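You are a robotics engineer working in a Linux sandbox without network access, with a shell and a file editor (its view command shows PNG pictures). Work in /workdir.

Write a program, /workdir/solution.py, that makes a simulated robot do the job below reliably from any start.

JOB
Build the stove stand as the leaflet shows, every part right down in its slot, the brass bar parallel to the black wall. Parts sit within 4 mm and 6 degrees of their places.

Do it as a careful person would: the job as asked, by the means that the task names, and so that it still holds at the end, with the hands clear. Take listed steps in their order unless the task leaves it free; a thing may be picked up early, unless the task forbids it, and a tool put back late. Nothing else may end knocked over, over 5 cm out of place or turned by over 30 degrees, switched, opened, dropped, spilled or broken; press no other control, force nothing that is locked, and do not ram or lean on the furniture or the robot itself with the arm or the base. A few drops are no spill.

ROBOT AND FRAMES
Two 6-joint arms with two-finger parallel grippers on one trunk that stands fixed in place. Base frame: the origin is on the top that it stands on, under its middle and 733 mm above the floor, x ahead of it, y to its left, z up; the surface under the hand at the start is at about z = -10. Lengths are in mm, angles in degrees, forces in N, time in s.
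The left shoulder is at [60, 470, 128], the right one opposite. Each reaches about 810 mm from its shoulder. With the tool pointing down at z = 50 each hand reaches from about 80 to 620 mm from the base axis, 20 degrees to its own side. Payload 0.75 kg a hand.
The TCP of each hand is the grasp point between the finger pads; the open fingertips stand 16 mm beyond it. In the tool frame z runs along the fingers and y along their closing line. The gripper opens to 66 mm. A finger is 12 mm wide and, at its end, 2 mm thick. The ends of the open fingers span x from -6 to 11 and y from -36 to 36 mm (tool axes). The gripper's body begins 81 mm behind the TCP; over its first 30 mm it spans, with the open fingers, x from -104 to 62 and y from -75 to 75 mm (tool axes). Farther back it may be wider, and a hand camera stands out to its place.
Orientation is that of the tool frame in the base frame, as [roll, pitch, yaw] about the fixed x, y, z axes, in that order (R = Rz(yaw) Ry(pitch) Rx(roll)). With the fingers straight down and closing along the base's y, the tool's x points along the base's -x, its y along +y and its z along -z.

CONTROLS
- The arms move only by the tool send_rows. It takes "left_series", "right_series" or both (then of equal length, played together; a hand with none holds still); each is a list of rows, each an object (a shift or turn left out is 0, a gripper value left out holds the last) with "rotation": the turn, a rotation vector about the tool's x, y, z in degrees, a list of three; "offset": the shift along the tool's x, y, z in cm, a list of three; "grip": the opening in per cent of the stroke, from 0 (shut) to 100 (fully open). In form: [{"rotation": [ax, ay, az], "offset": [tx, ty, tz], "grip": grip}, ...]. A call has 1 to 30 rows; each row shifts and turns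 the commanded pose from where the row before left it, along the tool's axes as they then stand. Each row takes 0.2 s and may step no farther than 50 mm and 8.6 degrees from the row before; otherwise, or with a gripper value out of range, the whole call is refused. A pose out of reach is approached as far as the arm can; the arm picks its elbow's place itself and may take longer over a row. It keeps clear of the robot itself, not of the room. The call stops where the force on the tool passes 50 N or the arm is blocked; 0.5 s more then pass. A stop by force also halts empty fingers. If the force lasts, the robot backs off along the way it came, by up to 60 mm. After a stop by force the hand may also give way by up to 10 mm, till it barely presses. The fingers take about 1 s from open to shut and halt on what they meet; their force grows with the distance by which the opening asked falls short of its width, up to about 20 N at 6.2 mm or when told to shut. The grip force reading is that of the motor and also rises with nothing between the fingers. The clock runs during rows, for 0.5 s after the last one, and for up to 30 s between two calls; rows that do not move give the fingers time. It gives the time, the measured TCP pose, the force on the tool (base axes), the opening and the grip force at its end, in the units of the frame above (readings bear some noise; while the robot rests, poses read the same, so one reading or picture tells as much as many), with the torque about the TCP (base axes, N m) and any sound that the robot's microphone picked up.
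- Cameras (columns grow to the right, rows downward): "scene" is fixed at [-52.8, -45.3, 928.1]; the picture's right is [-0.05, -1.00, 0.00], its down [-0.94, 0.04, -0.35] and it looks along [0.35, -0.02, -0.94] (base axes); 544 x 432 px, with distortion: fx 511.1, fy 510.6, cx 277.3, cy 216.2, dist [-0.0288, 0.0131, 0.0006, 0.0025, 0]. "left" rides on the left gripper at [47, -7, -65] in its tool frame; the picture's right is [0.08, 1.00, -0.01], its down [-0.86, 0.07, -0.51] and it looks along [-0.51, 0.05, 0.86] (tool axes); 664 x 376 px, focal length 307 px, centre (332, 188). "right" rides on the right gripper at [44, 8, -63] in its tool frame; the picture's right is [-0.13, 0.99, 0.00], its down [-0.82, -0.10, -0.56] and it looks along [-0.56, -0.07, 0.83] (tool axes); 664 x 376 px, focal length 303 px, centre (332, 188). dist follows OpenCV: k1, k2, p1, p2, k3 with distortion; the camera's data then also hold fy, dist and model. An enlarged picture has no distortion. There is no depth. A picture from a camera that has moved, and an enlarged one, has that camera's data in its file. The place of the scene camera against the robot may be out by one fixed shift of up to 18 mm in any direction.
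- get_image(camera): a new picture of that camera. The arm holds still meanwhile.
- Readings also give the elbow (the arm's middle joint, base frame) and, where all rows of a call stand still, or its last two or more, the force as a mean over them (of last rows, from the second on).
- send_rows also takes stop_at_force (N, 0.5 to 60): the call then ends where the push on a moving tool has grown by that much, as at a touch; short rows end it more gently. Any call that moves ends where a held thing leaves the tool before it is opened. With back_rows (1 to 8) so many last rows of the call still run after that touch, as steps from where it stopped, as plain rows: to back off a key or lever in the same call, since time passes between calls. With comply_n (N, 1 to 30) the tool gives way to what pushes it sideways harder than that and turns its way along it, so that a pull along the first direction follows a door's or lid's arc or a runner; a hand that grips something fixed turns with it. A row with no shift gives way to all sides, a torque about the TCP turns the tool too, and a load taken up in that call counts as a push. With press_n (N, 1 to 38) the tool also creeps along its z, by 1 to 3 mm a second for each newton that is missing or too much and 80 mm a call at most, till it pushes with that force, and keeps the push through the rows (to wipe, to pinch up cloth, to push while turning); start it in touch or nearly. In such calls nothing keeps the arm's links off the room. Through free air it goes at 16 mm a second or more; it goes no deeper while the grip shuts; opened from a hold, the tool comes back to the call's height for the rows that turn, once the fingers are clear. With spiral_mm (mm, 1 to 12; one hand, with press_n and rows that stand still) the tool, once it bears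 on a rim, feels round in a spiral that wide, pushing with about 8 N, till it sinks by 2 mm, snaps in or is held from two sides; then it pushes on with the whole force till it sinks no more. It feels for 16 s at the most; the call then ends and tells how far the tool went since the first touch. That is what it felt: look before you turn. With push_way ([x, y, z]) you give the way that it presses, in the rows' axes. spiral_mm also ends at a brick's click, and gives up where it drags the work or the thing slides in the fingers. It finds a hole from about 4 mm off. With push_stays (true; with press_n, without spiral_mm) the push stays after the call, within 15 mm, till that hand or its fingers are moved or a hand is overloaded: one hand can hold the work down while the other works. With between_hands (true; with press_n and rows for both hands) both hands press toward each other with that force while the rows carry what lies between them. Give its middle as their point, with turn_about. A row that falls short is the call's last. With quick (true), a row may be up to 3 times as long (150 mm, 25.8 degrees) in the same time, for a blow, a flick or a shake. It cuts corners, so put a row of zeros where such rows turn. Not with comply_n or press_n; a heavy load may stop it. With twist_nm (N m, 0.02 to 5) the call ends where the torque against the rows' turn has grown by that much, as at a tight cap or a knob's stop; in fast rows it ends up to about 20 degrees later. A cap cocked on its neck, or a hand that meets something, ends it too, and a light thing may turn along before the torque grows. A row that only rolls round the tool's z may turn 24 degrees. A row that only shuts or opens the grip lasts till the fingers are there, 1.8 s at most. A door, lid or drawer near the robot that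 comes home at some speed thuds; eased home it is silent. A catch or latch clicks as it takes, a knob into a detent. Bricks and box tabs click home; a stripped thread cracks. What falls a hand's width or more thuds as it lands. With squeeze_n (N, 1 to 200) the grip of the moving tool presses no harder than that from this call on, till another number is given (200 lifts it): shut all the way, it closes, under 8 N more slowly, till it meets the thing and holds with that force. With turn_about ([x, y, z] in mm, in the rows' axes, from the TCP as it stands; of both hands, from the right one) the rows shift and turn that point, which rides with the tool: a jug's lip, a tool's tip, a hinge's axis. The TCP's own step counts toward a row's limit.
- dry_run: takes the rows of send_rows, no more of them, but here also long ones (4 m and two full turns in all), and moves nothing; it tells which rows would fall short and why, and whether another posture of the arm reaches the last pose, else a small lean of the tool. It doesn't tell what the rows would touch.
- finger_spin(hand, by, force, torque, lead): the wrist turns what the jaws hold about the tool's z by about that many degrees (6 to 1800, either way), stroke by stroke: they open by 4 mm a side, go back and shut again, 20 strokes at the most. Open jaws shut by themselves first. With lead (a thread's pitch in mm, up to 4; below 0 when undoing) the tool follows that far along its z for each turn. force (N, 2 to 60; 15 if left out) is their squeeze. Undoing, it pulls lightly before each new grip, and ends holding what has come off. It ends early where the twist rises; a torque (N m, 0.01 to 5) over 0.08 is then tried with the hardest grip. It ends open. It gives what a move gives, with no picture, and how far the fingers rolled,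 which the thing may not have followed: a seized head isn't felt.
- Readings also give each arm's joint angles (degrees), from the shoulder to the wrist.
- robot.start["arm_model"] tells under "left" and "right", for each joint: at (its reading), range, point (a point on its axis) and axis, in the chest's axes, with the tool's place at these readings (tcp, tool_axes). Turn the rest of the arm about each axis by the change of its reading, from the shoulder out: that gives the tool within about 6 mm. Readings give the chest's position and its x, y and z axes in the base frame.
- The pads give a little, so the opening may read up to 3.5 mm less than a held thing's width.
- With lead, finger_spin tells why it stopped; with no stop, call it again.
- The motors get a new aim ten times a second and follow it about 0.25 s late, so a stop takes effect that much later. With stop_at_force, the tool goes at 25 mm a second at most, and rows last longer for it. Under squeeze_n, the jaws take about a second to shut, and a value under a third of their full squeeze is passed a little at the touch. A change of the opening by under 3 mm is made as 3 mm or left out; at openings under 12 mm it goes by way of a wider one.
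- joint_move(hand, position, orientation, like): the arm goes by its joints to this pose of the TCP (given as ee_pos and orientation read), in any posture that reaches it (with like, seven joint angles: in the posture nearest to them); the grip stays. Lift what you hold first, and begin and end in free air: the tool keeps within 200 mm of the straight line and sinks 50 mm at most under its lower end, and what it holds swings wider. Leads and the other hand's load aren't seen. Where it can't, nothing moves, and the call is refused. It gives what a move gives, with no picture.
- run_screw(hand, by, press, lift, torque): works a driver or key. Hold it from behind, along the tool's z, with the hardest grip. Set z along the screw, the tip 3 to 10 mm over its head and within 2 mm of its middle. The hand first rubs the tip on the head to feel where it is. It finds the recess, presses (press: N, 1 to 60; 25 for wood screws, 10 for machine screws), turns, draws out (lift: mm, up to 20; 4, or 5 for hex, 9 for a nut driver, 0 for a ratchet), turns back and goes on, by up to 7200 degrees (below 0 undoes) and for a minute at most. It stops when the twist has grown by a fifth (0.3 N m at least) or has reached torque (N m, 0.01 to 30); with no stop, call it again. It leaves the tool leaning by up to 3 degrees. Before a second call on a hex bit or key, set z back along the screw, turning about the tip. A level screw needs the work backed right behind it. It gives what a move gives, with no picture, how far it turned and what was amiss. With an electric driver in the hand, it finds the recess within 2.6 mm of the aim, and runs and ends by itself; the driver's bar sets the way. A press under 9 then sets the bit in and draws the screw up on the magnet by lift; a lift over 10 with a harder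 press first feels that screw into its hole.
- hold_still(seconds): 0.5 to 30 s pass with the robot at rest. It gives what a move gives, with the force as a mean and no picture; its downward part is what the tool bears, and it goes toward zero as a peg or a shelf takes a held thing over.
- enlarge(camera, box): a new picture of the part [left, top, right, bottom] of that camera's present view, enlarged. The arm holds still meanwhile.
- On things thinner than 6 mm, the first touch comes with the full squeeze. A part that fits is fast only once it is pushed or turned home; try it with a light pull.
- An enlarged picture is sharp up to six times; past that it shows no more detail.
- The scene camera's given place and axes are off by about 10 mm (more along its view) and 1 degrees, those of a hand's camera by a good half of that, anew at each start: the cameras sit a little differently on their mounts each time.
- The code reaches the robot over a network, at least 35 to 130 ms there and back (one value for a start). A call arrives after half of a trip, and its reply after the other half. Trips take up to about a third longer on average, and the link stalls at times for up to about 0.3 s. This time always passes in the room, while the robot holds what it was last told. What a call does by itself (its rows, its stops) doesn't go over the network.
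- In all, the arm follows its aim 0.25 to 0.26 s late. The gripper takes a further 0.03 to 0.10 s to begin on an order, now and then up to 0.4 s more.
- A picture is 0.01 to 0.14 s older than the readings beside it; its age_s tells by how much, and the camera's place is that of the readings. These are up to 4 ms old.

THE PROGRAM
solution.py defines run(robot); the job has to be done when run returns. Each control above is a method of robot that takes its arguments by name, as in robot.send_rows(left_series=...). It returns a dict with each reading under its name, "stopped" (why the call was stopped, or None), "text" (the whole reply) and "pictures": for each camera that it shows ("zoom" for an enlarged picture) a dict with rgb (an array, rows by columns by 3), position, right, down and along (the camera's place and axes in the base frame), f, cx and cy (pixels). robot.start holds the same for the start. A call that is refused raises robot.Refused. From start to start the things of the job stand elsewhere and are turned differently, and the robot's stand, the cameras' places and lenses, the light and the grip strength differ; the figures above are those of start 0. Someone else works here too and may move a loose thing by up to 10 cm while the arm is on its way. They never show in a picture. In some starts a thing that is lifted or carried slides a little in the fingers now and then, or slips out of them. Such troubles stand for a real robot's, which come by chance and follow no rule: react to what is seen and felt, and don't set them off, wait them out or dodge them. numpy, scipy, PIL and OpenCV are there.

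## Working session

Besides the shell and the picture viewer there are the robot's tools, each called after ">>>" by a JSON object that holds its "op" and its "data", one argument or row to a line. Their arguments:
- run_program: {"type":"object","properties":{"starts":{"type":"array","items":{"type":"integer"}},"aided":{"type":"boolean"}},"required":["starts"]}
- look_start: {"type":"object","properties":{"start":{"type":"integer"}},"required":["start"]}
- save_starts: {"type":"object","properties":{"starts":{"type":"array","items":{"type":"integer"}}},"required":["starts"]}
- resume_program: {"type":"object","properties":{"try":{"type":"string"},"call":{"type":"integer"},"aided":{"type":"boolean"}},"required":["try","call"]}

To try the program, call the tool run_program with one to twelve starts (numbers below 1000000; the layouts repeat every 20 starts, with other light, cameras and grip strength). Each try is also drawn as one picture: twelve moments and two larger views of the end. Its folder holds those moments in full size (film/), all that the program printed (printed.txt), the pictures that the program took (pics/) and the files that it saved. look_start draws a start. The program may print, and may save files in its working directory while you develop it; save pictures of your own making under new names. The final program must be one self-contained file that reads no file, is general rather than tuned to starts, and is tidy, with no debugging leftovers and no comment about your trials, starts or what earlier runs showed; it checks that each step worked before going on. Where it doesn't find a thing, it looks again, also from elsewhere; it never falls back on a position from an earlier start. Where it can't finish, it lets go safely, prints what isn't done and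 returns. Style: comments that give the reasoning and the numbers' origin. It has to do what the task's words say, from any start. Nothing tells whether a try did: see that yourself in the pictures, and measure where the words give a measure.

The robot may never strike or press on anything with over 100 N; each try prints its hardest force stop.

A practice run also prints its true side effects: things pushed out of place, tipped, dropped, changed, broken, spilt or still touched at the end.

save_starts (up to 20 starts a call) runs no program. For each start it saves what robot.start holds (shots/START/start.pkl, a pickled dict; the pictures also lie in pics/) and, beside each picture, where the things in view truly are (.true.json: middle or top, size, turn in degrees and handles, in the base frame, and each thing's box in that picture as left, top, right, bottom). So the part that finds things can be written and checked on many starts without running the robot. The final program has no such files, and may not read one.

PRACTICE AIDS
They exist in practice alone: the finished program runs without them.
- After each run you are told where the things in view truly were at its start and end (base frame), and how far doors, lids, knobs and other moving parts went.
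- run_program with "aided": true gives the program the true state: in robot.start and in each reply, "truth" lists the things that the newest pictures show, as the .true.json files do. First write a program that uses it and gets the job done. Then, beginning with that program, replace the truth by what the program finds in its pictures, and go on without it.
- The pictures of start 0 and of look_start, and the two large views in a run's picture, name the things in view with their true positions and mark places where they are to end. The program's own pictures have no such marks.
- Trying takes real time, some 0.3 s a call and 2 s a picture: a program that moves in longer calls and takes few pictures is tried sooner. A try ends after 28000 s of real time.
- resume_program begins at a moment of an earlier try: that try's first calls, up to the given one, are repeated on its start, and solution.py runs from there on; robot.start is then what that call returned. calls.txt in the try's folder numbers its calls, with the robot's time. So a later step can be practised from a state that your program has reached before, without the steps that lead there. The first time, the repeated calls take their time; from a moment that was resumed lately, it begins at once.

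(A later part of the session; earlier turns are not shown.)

>>> {"op": "run_program", "data": {
  "starts": [61,63,77,74,60,68,69,70,75,78,79,72]
}}

```text
start 61: the program ran to its end; ended at 1073 s after 656 calls; force stops 0; side effects: none; picture: runs/023_start61/film.png
truly, at the start (base frame, mm): cast foot middle [421.0, -88.0, 5.0], turned -92.0 degrees; priming dish middle [223.0, 110.0, 0.0], turned 136.0 degrees; purple burner middle [201.0, 9.0, 12.0], turned 35.0 degrees; grooved post middle [403.0, 249.0, 51.0], turned 97.0 degrees; grooved post middle [410.0, 192.0, 51.0], turned -80.0 degrees; grooved post middle [417.0, 135.0, 51.0], turned -80.0 degrees; grooved post middle [423.0, 78.0, 51.0], turned 97.0 degrees; vented wall middle [257.0, -464.0, 38.0], turned 163.0 degrees; vented wall middle [270.0, -423.0, 38.0], turned 163.0 degrees; vented wall middle [283.0, -381.0, 38.0], turned 163.0 degrees; port wall middle [295.0, -342.0, 38.0], turned 163.0 degrees; brass cross bar middle [321.0, -257.0, 18.0], turned 163.0 degrees; steel cross bar middle [309.0, -298.0, 18.0], turned -17.0 degrees; post holder middle [413.0, 163.0, 4.0], turned -83.0 degrees; plate holder middle [289.0, -360.0, 3.0], turned -107.0 degrees; leaflet middle [693.0, 9.0, 134.0], turned -104.0 degrees
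truly, at the end (base frame, mm): cast foot middle [343.0, -88.0, 5.0], turned -72.0 degrees; priming dish middle [344.0, -87.0, 21.0], turned -121.0 degrees; purple burner middle [345.0, -86.0, 35.0], turned 53.0 degrees; grooved post middle [305.0, -163.0, 50.0], turned 18.0 degrees; grooved post middle [381.0, -13.0, 50.0], turned 108.0 degrees; grooved post middle [268.0, -50.0, 50.0], turned -72.0 degrees; grooved post middle [418.0, -126.0, 50.0], turned 108.0 degrees; vented wall middle [400.0, -69.0, 59.0], turned 108.0 degrees; vented wall middle [326.0, -31.0, 59.0], turned -162.0 degrees; vented wall middle [363.0, -145.0, 59.0], turned -162.0 degrees; port wall middle [287.0, -107.0, 59.0], turned -71.0 degrees; brass cross bar middle [345.0, -88.0, 98.0], turned -72.0 degrees; steel cross bar middle [345.0, -88.0, 98.0], turned 19.0 degrees; plate holder middle [290.0, -361.0, 3.0], turned -107.0 degrees; post holder middle [407.0, 170.0, 4.0], turned -82.0 degrees
The stand is built.

start 63: the program ran to its end; ended at 806 s after 476 calls; force stops 0; side effects: none; picture: runs/023_start63/film.png
truly, at the start (base frame, mm): cast foot middle [225.0, 63.0, 10.0], turned 76.0 degrees; priming dish middle [286.0, 240.0, 6.0], turned -148.0 degrees; purple burner middle [365.0, -65.0, 16.0], turned 161.0 degrees; grooved post middle [442.0, 282.0, 51.0], turned 58.0 degrees; grooved post middle [420.0, 236.0, 51.0], turned 149.0 degrees; grooved post middle [399.0, 190.0, 51.0], turned 65.0 degrees; grooved post middle [377.0, 144.0, 51.0], turned 161.0 degrees; vented wall middle [228.0, -330.0, 39.0], turned 166.0 degrees; vented wall middle [238.0, -292.0, 39.0], turned 166.0 degrees; vented wall middle [247.0, -255.0, 39.0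], turned 166.0 degrees; port wall middle [257.0, -218.0, 39.0], turned 166.0 degrees; brass cross bar middle [276.0, -143.0, 21.0], turned 166.0 degrees; steel cross bar middle [267.0, -180.0, 21.0], turned 166.0 degrees; plate holder middle [252.0, -236.0, 8.0], turned -104.0 degrees; post holder middle [409.0, 213.0, 9.0], turned -115.0 degrees; leaflet middle [648.0, 28.0, 136.0], turned -112.0 degrees
truly, at the end (base frame, mm): cast foot middle [200.0, -7.0, 10.0], turned 81.0 degrees; priming dish middle [200.0, -6.0, 24.0], turned -130.0 degrees; purple burner middle [200.0, -6.0, 36.0], turned -27.0 degrees; grooved post middle [140.0, -51.0, 50.0], turned -9.0 degrees; grooved post middle [244.0, -67.0, 50.0], turned -99.0 degrees; grooved post middle [260.0, 38.0, 50.0], turned -8.0 degrees; grooved post middle [156.0, 53.0, 50.0], turned 81.0 degrees; vented wall middle [208.0, 45.0, 58.0], turned -8.0 degrees; vented wall middle [252.0, -14.0, 58.0], turned -99.0 degrees; vented wall middle [191.0, -59.0, 58.0], turned 171.0 degrees; port wall middle [148.0, 1.0, 57.0], turned -99.0 degrees; brass cross bar middle [199.0, -6.0, 92.0], turned -99.0 degrees; steel cross bar middle [199.0, -6.0, 92.0], turned 172.0 degrees; plate holder middle [252.0, -237.0, 8.0], turned -104.0 degrees; post holder middle [405.0, 216.0, 9.0], turned -115.0 degrees
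The stand is built.

start 77: the program ran to its end; ended at 809 s after 500 calls; force stops 0; side effects: none; picture: runs/023_start77/film.png
truly, at the start (base frame, mm): cast foot middle [370.0, 126.0, 6.0], turned -167.0 degrees; priming dish middle [231.0, 152.0, 2.0], turned 112.0 degrees; purple burner middle [183.0, 319.0, 12.0], turned 11.0 degrees; grooved post middle [273.0, 416.0, 45.0], turned 93.0 degrees; grooved post middle [279.0, 368.0, 45.0], turned 104.0 degrees; grooved post middle [286.0, 320.0, 45.0], turned 98.0 degrees; grooved post middle [293.0, 272.0, 45.0], turned 98.0 degrees; vented wall middle [323.0, -254.0, 34.0], turned -168.0 degrees; vented wall middle [315.0, -217.0, 34.0], turned -168.0 degrees; vented wall middle [307.0, -181.0, 34.0], turned -168.0 degrees; port wall middle [300.0, -147.0, 34.0], turned -168.0 degrees; brass cross bar middle [284.0, -73.0, 16.0], turned -168.0 degrees; steel cross bar middle [292.0, -109.0, 16.0], turned -168.0 degrees; plate holder middle [303.0, -163.0, 4.0], turned -78.0 degrees; leaflet middle [606.0, 26.0, 135.0], turned -78.0 degrees; post holder middle [283.0, 344.0, 5.0], turned -82.0 degrees
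truly, at the end (base frame, mm): cast foot middle [240.0, 41.0, 6.0], turned -154.0 degrees; priming dish middle [240.0, 41.0, 19.0], turned 141.0 degrees; purple burner middle [240.0, 42.0, 31.0], turned 128.0 degrees; grooved post middle [216.0, -26.0, 44.0], turned 26.0 degrees; grooved post middle [307.0, 18.0, 44.0], turned 26.0 degrees; grooved post middle [263.0, 109.0, 44.0], turned 26.0 degrees; grooved post middle [172.0, 64.0, 44.0], turned 115.0 degrees; vented wall middle [285.0, 62.0, 51.0], turned 116.0 degrees; vented wall middle [218.0, 86.0, 51.0], turned 26.0 degrees; vented wall middle [261.0, -5.0, 51.0], turned -154.0 degrees; port wall middle [194.0, 20.0, 51.0], turned -64.0 degrees; brass cross bar middle [240.0, 42.0, 84.0], turned -64.0 degrees; steel cross bar middle [239.0, 41.0, 84.0], turned 25.0 degrees; post holder middle [280.0, 347.0, 5.0], turned -81.0 degrees; plate holder middle [303.0, -169.0, 4.0], turned -78.0 degrees
The stand is built.

start 74: the program ran to its end; ended at 145 s after 74 calls; force stops 0; side effects: none; picture: runs/023_start74/film.png
truly, at the start (base frame, mm): cast foot middle [216.0, -110.0, 8.0], turned 34.0 degrees; priming dish middle [372.0, -136.0, 4.0], turned 53.0 degrees; purple burner middle [444.0, -51.0, 14.0], turned -9.0 degrees; grooved post middle [283.0, 196.0, 49.0], turned -12.0 degrees; grooved post middle [271.0, 147.0, 49.0], turned 77.0 degrees; grooved post middle [260.0, 98.0, 49.0], turned 75.0 degrees; grooved post middle [248.0, 49.0, 49.0], turned 74.0 degrees; vented wall middle [235.0, -540.0, 37.0], turned 169.0 degrees; vented wall middle [242.0, -502.0, 37.0], turned 169.0 degrees; vented wall middle [249.0, -465.0, 37.0], turned 169.0 degrees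; port wall middle [256.0, -427.0, 37.0], turned 169.0 degrees; brass cross bar middle [271.0, -352.0, 19.0], turned 169.0 degrees; steel cross bar middle [263.0, -390.0, 19.0], turned 169.0 degrees; plate holder middle [253.0, -446.0, 6.0], turned -101.0 degrees; post holder middle [266.0, 123.0, 7.0], turned -103.0 degrees
truly, at the end (base frame, mm): cast foot middle [216.0, -110.0, 8.0], turned 34.0 degrees; priming dish middle [372.0, -136.0, 4.0], turned 53.0 degrees; purple burner middle [444.0, -51.0, 14.0], turned -9.0 degrees; grooved post middle [283.0, 196.0, 49.0], turned -12.0 degrees; grooved post middle [271.0, 147.0, 49.0], turned 77.0 degrees; grooved post middle [260.0, 98.0, 49.0], turned 75.0 degrees; grooved post middle [248.0, 49.0, 49.0], turned 74.0 degrees; vented wall middle [235.0, -540.0, 37.0], turned 169.0 degrees; vented wall middle [242.0, -502.0, 37.0], turned 169.0 degrees; vented wall middle [249.0, -465.0, 37.0], turned 169.0 degrees; port wall middle [256.0, -427.0, 37.0], turned 169.0 degrees; brass cross bar middle [271.0, -352.0, 19.0], turned 169.0 degrees; steel cross bar middle [263.0, -390.0, 19.0], turned 169.0 degrees; plate holder middle [253.0, -446.0, 6.0], turned -101.0 degrees
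Not done: the plate holder isn't where it should be.

start 60: the program ran to its end; ended at 757 s after 454 calls; force stops 0; side effects: none; picture: runs/023_start60/film.png
truly, at the start (base frame, mm): cast foot middle [267.0, -64.0, 1.0], turned 10.0 degrees; grooved post middle [365.0, 222.0, 36.0], turned 96.0 degrees; grooved post middle [369.0, 178.0, 36.0], turned 96.0 degrees; grooved post middle [373.0, 135.0, 36.0], turned -172.0 degrees; grooved post middle [378.0, 91.0, 36.0], turned -82.0 degrees; vented wall middle [348.0, -411.0, 26.0], turned 164.0 degrees; vented wall middle [357.0, -379.0, 26.0], turned 164.0 degrees; vented wall middle [366.0, -347.0, 26.0], turned 164.0 degrees; port wall middle [375.0, -317.0, 26.0], turned 164.0 degrees; brass cross bar middle [394.0, -252.0, 10.0], turned 164.0 degrees; steel cross bar middle [385.0, -283.0, 10.0], turned 164.0 degrees; leaflet middle [538.0, 54.0, 115.0], turned -91.0 degrees; post holder middle [371.0, 156.0, 0.0], turned -84.0 degrees; plate holder middle [371.0, -331.0, -1.0], turned -106.0 degrees
truly, at the end (base frame, mm): cast foot middle [264.0, -60.0, 1.0], turned 10.0 degrees; purple burner middle [264.0, -60.0, 23.0], turned 140.0 degrees; grooved post middle [227.0, -112.0, 35.0], turned 10.0 degrees; grooved post middle [212.0, -23.0, 35.0], turned 99.0 degrees; grooved post middle [317.0, -97.0, 35.0], turned 10.0 degrees; grooved post middle [301.0, -7.0, 35.0], turned -80.0 degrees; vented wall middle [256.0, -16.0, 42.0], turned -170.0 degrees; vented wall middle [309.0, -53.0, 42.0], turned -80.0 degrees; vented wall middle [272.0, -105.0, 42.0], turned -170.0 degrees; port wall middle [219.0, -68.0, 42.0], turned -80.0 degrees; brass cross bar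 middle [264.0, -61.0, 72.0], turned -80.0 degrees; steel cross bar middle [264.0, -61.0, 72.0], turned -170.0 degrees; plate holder middle [368.0, -338.0, -1.0], turned -106.0 degrees; post holder middle [368.0, 160.0, 0.0], turned -84.0 degrees
The stand is built.

start 68: the program ran to its end; ended at 717 s after 463 calls; force stops 0; side effects: none; picture: runs/023_start68/film.png
truly, at the start (base frame, mm): cast foot middle [340.0, 83.0, 9.0], turned 101.0 degrees; priming dish middle [214.0, 203.0, 6.0], turned -167.0 degrees; purple burner middle [253.0, 351.0, 14.0], turned 162.0 degrees; grooved post middle [427.0, 334.0, 45.0], turned 78.0 degrees; grooved post middle [417.0, 291.0, 45.0], turned 78.0 degrees; grooved post middle [408.0, 248.0, 45.0], turned 78.0 degrees; grooved post middle [399.0, 204.0, 45.0], turned 78.0 degrees; vented wall middle [383.0, -238.0, 35.0], turned -178.0 degrees; vented wall middle [382.0, -204.0, 35.0], turned -178.0 degrees; vented wall middle [381.0, -170.0, 35.0], turned -178.0 degrees; port wall middle [380.0, -138.0, 35.0], turned -178.0 degrees; brass cross bar middle [377.0, -70.0, 19.0], turned -178.0 degrees; steel cross bar middle [378.0, -103.0, 19.0], turned -178.0 degrees; post holder middle [413.0, 269.0, 8.0], turned -102.0 degrees; leaflet middle [595.0, 59.0, 116.0], turned -80.0 degrees; plate holder middle [380.0, -154.0, 7.0], turned -88.0 degrees
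truly, at the end (base frame, mm): cast foot middle [269.0, 15.0, 9.0], turned 106.0 degrees; priming dish middle [269.0, 15.0, 21.0], turned -147.0 degrees; purple burner middle [270.0, 16.0, 32.0], turned 150.0 degrees; grooved post middle [325.0, -17.0, 44.0], turned 16.0 degrees; grooved post middle [211.0, 46.0, 44.0], turned 106.0 degrees; grooved post middle [237.0, -42.0, 44.0], turned 17.0 degrees; grooved post middle [300.0, 72.0, 44.0], turned 16.0 degrees; vented wall middle [255.0, 58.0, 51.0], turned 16.0 degrees; vented wall middle [313.0, 27.0, 51.0], turned 106.0 degrees; vented wall middle [281.0, -30.0, 51.0], turned -164.0 degrees; port wall middle [224.0, 2.0, 51.0], turned -74.0 degrees; brass cross bar middle [268.0, 15.0, 81.0], turned 107.0 degrees; steel cross bar middle [268.0, 15.0, 81.0], turned -165.0 degrees; post holder middle [407.0, 269.0, 8.0], turned -102.0 degrees; plate holder middle [378.0, -157.0, 7.0], turned -88.0 degrees
The stand is built.

start 69: the program ran to its end; ended at 730 s after 449 calls; force stops 0; side effects: none; picture: runs/023_start69/film.png
truly, at the start (base frame, mm): cast foot middle [213.0, 0.0, 11.0], turned -172.0 degrees; priming dish middle [361.0, -4.0, 7.0], turned -85.0 degrees; purple burner middle [267.0, 259.0, 16.0], turned -92.0 degrees; grooved post middle [398.0, 334.0, 48.0], turned 87.0 degrees; grooved post middle [396.0, 288.0, 48.0], turned 87.0 degrees; grooved post middle [393.0, 242.0, 48.0], turned 87.0 degrees; grooved post middle [391.0, 196.0, 48.0], turned 87.0 degrees; vented wall middle [306.0, -317.0, 37.0], turned -168.0 degrees; vented wall middle [298.0, -283.0, 37.0], turned -168.0 degrees; vented wall middle [291.0, -249.0, 37.0], turned -168.0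 degrees; port wall middle [284.0, -216.0, 37.0], turned -168.0 degrees; brass cross bar middle [269.0, -146.0, 21.0], turned -168.0 degrees; steel cross bar middle [276.0, -181.0, 21.0], turned -168.0 degrees; post holder middle [395.0, 265.0, 10.0], turned -93.0 degrees; plate holder middle [287.0, -232.0, 9.0], turned -78.0 degrees; leaflet middle [558.0, -17.0, 130.0], turned -95.0 degrees
truly, at the end (base frame, mm): cast foot middle [213.0, 0.0, 11.0], turned -172.0 degrees; priming dish middle [214.0, 0.0, 24.0], turned -108.0 degrees; purple burner middle [214.0, 1.0, 35.0], turned -114.0 degrees; grooved post middle [267.0, -41.0, 47.0], turned 9.0 degrees; grooved post middle [173.0, -55.0, 47.0], turned 8.0 degrees; grooved post middle [254.0, 54.0, 47.0], turned 8.0 degrees; grooved post middle [159.0, 40.0, 47.0], turned 9.0 degrees; vented wall middle [206.0, 47.0, 54.0], turned 8.0 degrees; vented wall middle [260.0, 6.0, 54.0], turned -82.0 degrees; vented wall middle [221.0, -48.0, 54.0], turned -171.0 degrees; port wall middle [166.0, -8.0, 54.0], turned -81.0 degrees; brass cross bar middle [214.0, -1.0, 85.0], turned -81.0 degrees; steel cross bar middle [214.0, -1.0, 85.0], turned -171.0 degrees; post holder middle [394.0, 265.0, 10.0], turned -92.0 degrees; plate holder middle [288.0, -237.0, 9.0], turned -78.0 degrees
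The stand is built.

start 70: the program ran to its end; ended at 773 s after 459 calls; force stops 0; side effects: none; picture: runs/023_start70/film.png
truly, at the start (base frame, mm): cast foot middle [285.0, -26.0, 6.0], turned -69.0 degrees; priming dish middle [157.0, 220.0, 2.0], turned 36.0 degrees; purple burner middle [120.0, 23.0, 11.0], turned 19.0 degrees; grooved post middle [367.0, 311.0, 42.0], turned 79.0 degrees; grooved post middle [362.0, 267.0, 42.0], turned 83.0 degrees; grooved post middle [357.0, 223.0, 42.0], turned 83.0 degrees; grooved post middle [351.0, 178.0, 42.0], turned 83.0 degrees; vented wall middle [144.0, -344.0, 32.0], turned -179.0 degrees; vented wall middle [143.0, -311.0, 32.0], turned -179.0 degrees; vented wall middle [142.0, -277.0, 32.0], turned -179.0 degrees; port wall middle [141.0, -244.0, 32.0], turned -179.0 degrees; brass cross bar middle [140.0, -175.0, 15.0], turned -179.0 degrees; steel cross bar middle [140.0, -209.0, 15.0], turned -179.0 degrees; leaflet middle [512.0, -115.0, 118.0], turned -101.0 degrees; post holder middle [359.0, 245.0, 5.0], turned -97.0 degrees; plate holder middle [142.0, -260.0, 4.0], turned -89.0 degrees
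truly, at the end (base frame, mm): cast foot middle [285.0, -26.0, 6.0], turned -69.0 degrees; priming dish middle [284.0, -26.0, 18.0], turned 59.0 degrees; purple burner middle [284.0, -27.0, 29.0], turned -146.0 degrees; grooved post middle [345.0, -52.0, 41.0], turned 21.0 degrees; grooved post middle [258.0, -86.0, 41.0], turned 21.0 degrees; grooved post middle [311.0, 34.0, 41.0], turned 21.0 degrees; grooved post middle [225.0, 0.0, 41.0], turned 21.0 degrees; vented wall middle [301.0, -69.0, 48.0], turned -158.0 degrees; vented wall middle [267.0, 17.0, 48.0], turned 22.0 degrees; vented wall middle [329.0, -9.0, 48.0], turned -69.0 degrees; port wall middle [242.0, -44.0, 48.0], turned -69.0 degrees; brass cross bar middle [284.0, -27.0, 78.0], turned -69.0 degrees; steel cross bar middle [284.0, -27.0, 78.0], turned -158.0 degrees; post holder middle [357.0, 245.0, 5.0], turned -97.0 degrees; plate holder middle [143.0, -265.0, 4.0], turned -90.0 degrees
The stand is built.

start 75: the program ran to its end; ended at 275 s after 146 calls; force stops 0; side effects: ss dish is still touched; picture: runs/023_start75/film.png
truly, at the start (base frame, mm): cast foot middle [270.0, 73.0, 12.0], turned 98.0 degrees; priming dish middle [503.0, -16.0, 8.0], turned -6.0 degrees; purple burner middle [205.0, 347.0, 18.0], turned -174.0 degrees; grooved post middle [476.0, 346.0, 52.0], turned -172.0 degrees; grooved post middle [485.0, 297.0, 52.0], turned 100.0 degrees; grooved post middle [493.0, 248.0, 52.0], turned 100.0 degrees; grooved post middle [502.0, 200.0, 52.0], turned 100.0 degrees; vented wall middle [548.0, -392.0, 40.0], turned -151.0 degrees; vented wall middle [530.0, -360.0, 40.0], turned -151.0 degrees; vented wall middle [512.0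, -327.0, 40.0], turned -151.0 degrees; port wall middle [493.0, -294.0, 40.0], turned -151.0 degrees; brass cross bar middle [457.0, -229.0, 23.0], turned -151.0 degrees; steel cross bar middle [475.0, -261.0, 23.0], turned -151.0 degrees; post holder middle [489.0, 273.0, 11.0], turned -80.0 degrees; plate holder middle [503.0, -311.0, 10.0], turned -61.0 degrees; leaflet middle [706.0, 84.0, 129.0], turned -101.0 degrees
truly, at the end (base frame, mm): cast foot middle [270.0, 72.0, 12.0], turned 98.0 degrees; priming dish middle [320.0, -502.0, 302.0], turned 146.0 degrees; purple burner middle [205.0, 347.0, 18.0], turned -174.0 degrees; grooved post middle [476.0, 346.0, 52.0], turned -172.0 degrees; grooved post middle [485.0, 297.0, 52.0], turned 100.0 degrees; grooved post middle [493.0, 248.0, 52.0], turned 100.0 degrees; grooved post middle [502.0, 200.0, 52.0], turned 100.0 degrees; vented wall middle [548.0, -392.0, 40.0], turned -151.0 degrees; vented wall middle [530.0, -360.0, 40.0], turned -151.0 degrees; vented wall middle [512.0, -327.0, 40.0], turned -151.0 degrees; port wall middle [493.0, -294.0, 40.0], turned -151.0 degrees; brass cross bar middle [457.0, -229.0, 23.0], turned -151.0 degrees; steel cross bar middle [475.0, -261.0, 23.0], turned -151.0 degrees; plate holder middle [503.0, -311.0, 10.0], turned -61.0 degrees; post holder middle [489.0, 273.0, 11.0], turned -80.0 degrees
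Not done: no arm can bring the dish to its place.

start 78: the program ran to its end; ended at 772 s after 472 calls; force stops 0; side effects: none; picture: runs/023_start78/film.png
truly, at the start (base frame, mm): cast foot middle [297.0, 5.0, 7.0], turned 167.0 degrees; priming dish middle [219.0, 399.0, 3.0], turned -112.0 degrees; purple burner middle [107.0, 228.0, 12.0], turned -51.0 degrees; grooved post middle [369.0, 271.0, 44.0], turned 157.0 degrees; grooved post middle [350.0, 230.0, 44.0], turned 68.0 degrees; grooved post middle [331.0, 189.0, 44.0], turned 65.0 degrees; grooved post middle [311.0, 147.0, 44.0], turned 65.0 degrees; vented wall middle [281.0, -305.0, 33.0], turned -168.0 degrees; vented wall middle [274.0, -272.0, 33.0], turned -168.0 degrees; vented wall middle [267.0, -238.0, 33.0], turned -168.0 degrees; port wall middle [261.0, -206.0, 33.0], turned -168.0 degrees; brass cross bar middle [247.0, -136.0, 17.0], turned -168.0 degrees; steel cross bar middle [254.0, -170.0, 17.0], turned -168.0 degrees; post holder middle [340.0, 209.0, 6.0], turned -115.0 degrees; plate holder middle [264.0, -221.0, 5.0], turned -78.0 degrees; leaflet middle [586.0, 133.0, 120.0], turned -88.0 degrees
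truly, at the end (base frame, mm): cast foot middle [285.0, -21.0, 7.0], turned 169.0 degrees; priming dish middle [286.0, -21.0, 20.0], turned 145.0 degrees; purple burner middle [287.0, -22.0, 31.0], turned -32.0 degrees; grooved post middle [230.0, -59.0, 43.0], turned 79.0 degrees; grooved post middle [322.0, -77.0, 43.0], turned 169.0 degrees; grooved post middle [341.0, 16.0, 43.0], turned -11.0 degrees; grooved post middle [248.0, 34.0, 43.0], turned -11.0 degrees; vented wall middle [294.0, 25.0, 50.0], turned -11.0 degrees; vented wall middle [331.0, -30.0, 50.0], turned -101.0 degrees; vented wall middle [275.0, -68.0, 50.0], turned 169.0 degrees; port wall middle [238.0, -11.0, 50.0], turned -101.0 degrees; brass cross bar middle [284.0, -21.0, 81.0], turned -101.0 degrees; steel cross bar middle [285.0, -21.0, 81.0], turned -11.0 degrees; plate holder middle [261.0, -228.0, 5.0], turned -78.0 degrees; post holder middle [339.0, 211.0, 6.0], turned -114.0 degrees
The stand is built.

start 79: the program ran to its end; ended at 728 s after 451 calls; force stops 0; side effects: none; picture: runs/023_start79/film.png
truly, at the start (base frame, mm): cast foot middle [331.0, 6.0, 7.0], turned 158.0 degrees; priming dish middle [180.0, 70.0, 3.0], turned 142.0 degrees; purple burner middle [318.0, 395.0, 13.0], turned 136.0 degrees; grooved post middle [376.0, 308.0, 47.0], turned 89.0 degrees; grooved post middle [376.0, 258.0, 47.0], turned -177.0 degrees; grooved post middle [375.0, 209.0, 47.0], turned 89.0 degrees; grooved post middle [374.0, 159.0, 47.0], turned 89.0 degrees; vented wall middle [261.0, -337.0, 36.0], turned -170.0 degrees; vented wall middle [255.0, -300.0, 36.0], turned -170.0 degrees; vented wall middle [248.0, -263.0, 36.0], turned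 -170.0 degrees; port wall middle [242.0, -227.0, 36.0], turned -170.0 degrees; brass cross bar middle [228.0, -151.0, 18.0], turned -170.0 degrees; steel cross bar middle [235.0, -188.0, 18.0], turned -170.0 degrees; plate holder middle [245.0, -244.0, 5.0], turned -80.0 degrees; post holder middle [375.0, 234.0, 6.0], turned -91.0 degrees; leaflet middle [596.0, -36.0, 131.0], turned -83.0 degrees
truly, at the end (base frame, mm): cast foot middle [284.0, -19.0, 7.0], turned 177.0 degrees; priming dish middle [284.0, -18.0, 21.0], turned 171.0 degrees; purple burner middle [283.0, -18.0, 33.0], turned -78.0 degrees; grooved post middle [332.0, -73.0, 46.0], turned 177.0 degrees; grooved post middle [229.0, -67.0, 46.0], turned 87.0 degrees; grooved post middle [339.0, 30.0, 46.0], turned -3.0 degrees; grooved post middle [236.0, 36.0, 46.0], turned -4.0 degrees; vented wall middle [287.0, 32.0, 54.0], turned -3.0 degrees; vented wall middle [336.0, -23.0, 54.0], turned 87.0 degrees; vented wall middle [280.0, -70.0, 54.0], turned 176.0 degrees; port wall middle [232.0, -15.0, 54.0], turned -93.0 degrees; brass cross bar middle [284.0, -18.0, 87.0], turned -94.0 degrees; steel cross bar middle [284.0, -18.0, 87.0], turned 176.0 degrees; plate holder middle [245.0, -250.0, 5.0], turned -80.0 degrees; post holder middle [372.0, 236.0, 6.0], turned -90.0 degrees
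The stand is built.

start 72: the program ran to its end; ended at 730 s after 459 calls; force stops 0; side effects: none; picture: runs/023_start72/film.png
truly, at the start (base frame, mm): cast foot middle [240.0, 3.0, 4.0], turned 105.0 degrees; priming dish middle [-50.0, 280.0, 1.0], turned 109.0 degrees; purple burner middle [107.0, -4.0, 10.0], turned -16.0 degrees; grooved post middle [226.0, 343.0, 42.0], turned 93.0 degrees; grooved post middle [229.0, 297.0, 42.0], turned 93.0 degrees; grooved post middle [231.0, 250.0, 42.0], turned -81.0 degrees; grooved post middle [234.0, 204.0, 42.0], turned 93.0 degrees; vented wall middle [374.0, -293.0, 31.0], turned -152.0 degrees; vented wall middle [357.0, -262.0, 31.0], turned -152.0 degrees; vented wall middle [340.0, -231.0, 31.0], turned -152.0 degrees; port wall middle [324.0, -201.0, 31.0], turned -152.0 degrees; brass cross bar middle [290.0, -137.0, 15.0], turned -152.0 degrees; steel cross bar middle [307.0, -169.0, 15.0], turned -152.0 degrees; plate holder middle [332.0, -215.0, 3.0], turned -62.0 degrees; leaflet middle [474.0, 98.0, 125.0], turned -75.0 degrees; post holder middle [230.0, 274.0, 3.0], turned -87.0 degrees
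truly, at the end (base frame, mm): cast foot middle [240.0, 3.0, 4.0], turned 105.0 degrees; priming dish middle [239.0, 3.0, 17.0], turned 153.0 degrees; purple burner middle [239.0, 3.0, 29.0], turned 30.0 degrees; grooved post middle [180.0, 37.0, 41.0], turned 16.0 degrees; grooved post middle [274.0, 62.0, 41.0], turned 105.0 degrees; grooved post middle [299.0, -31.0, 41.0], turned -75.0 degrees; grooved post middle [205.0, -56.0, 41.0], turned 105.0 degrees; vented wall middle [227.0, 50.0, 48.0], turned 15.0 degrees; vented wall middle [286.0, 16.0, 48.0], turned 105.0 degrees; vented wall middle [253.0, -44.0, 48.0], turned -164.0 degrees; port wall middle [193.0, -9.0, 48.0], turned -75.0 degrees; brass cross bar middle [240.0, 4.0, 80.0], turned -75.0 degrees; steel cross bar middle [239.0, 3.0, 80.0], turned -165.0 degrees; post holder middle [229.0, 276.0, 3.0], turned -87.0 degrees; plate holder middle [333.0, -218.0, 3.0], turned -62.0 degrees
The stand is built.
```

```bash
cd /workdir && ls && wc -l src/* dev/h0.py && cat sumr.sh mk.sh
```

```text
__pycache__
data
dev
mk.sh
mont.py
old
pics
runs
shots
solution.py
src
start0
sumr.sh
tab.py
  338 src/a_geom.py
  188 src/b_vision.py
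   82 src/bb_overhead.py
  276 src/c_arm.py
  172 src/d_scene.py
  256 src/e_survey.py
  285 src/f_handle.py
  104 src/g_drag.py
    6 src/h_rescue.py
   74 src/z_job.py
   70 dev/h0.py
 1851 total
#!/bin/sh
# ./sumr.sh 021
for d in runs/$1_start*; do echo "== $d $(tail -1 $d/printed.txt) | entries $(grep -c 'ENTRY' $d/log.txt) fails $(grep 'ENTRY' $d/log.txt | grep False | awk '{printf "%s%s ",$3,$1}')"; grep -E "TROUBLE|REPLY|DRAG|DROPPED" $d/log.txt | cut -c1-170; done
#!/bin/sh
# ./mk.sh [harness files...]
cd /workdir && cat src/*.py "$@" > solution.py && python3 -m py_compile solution.py && wc -l solution.py
```

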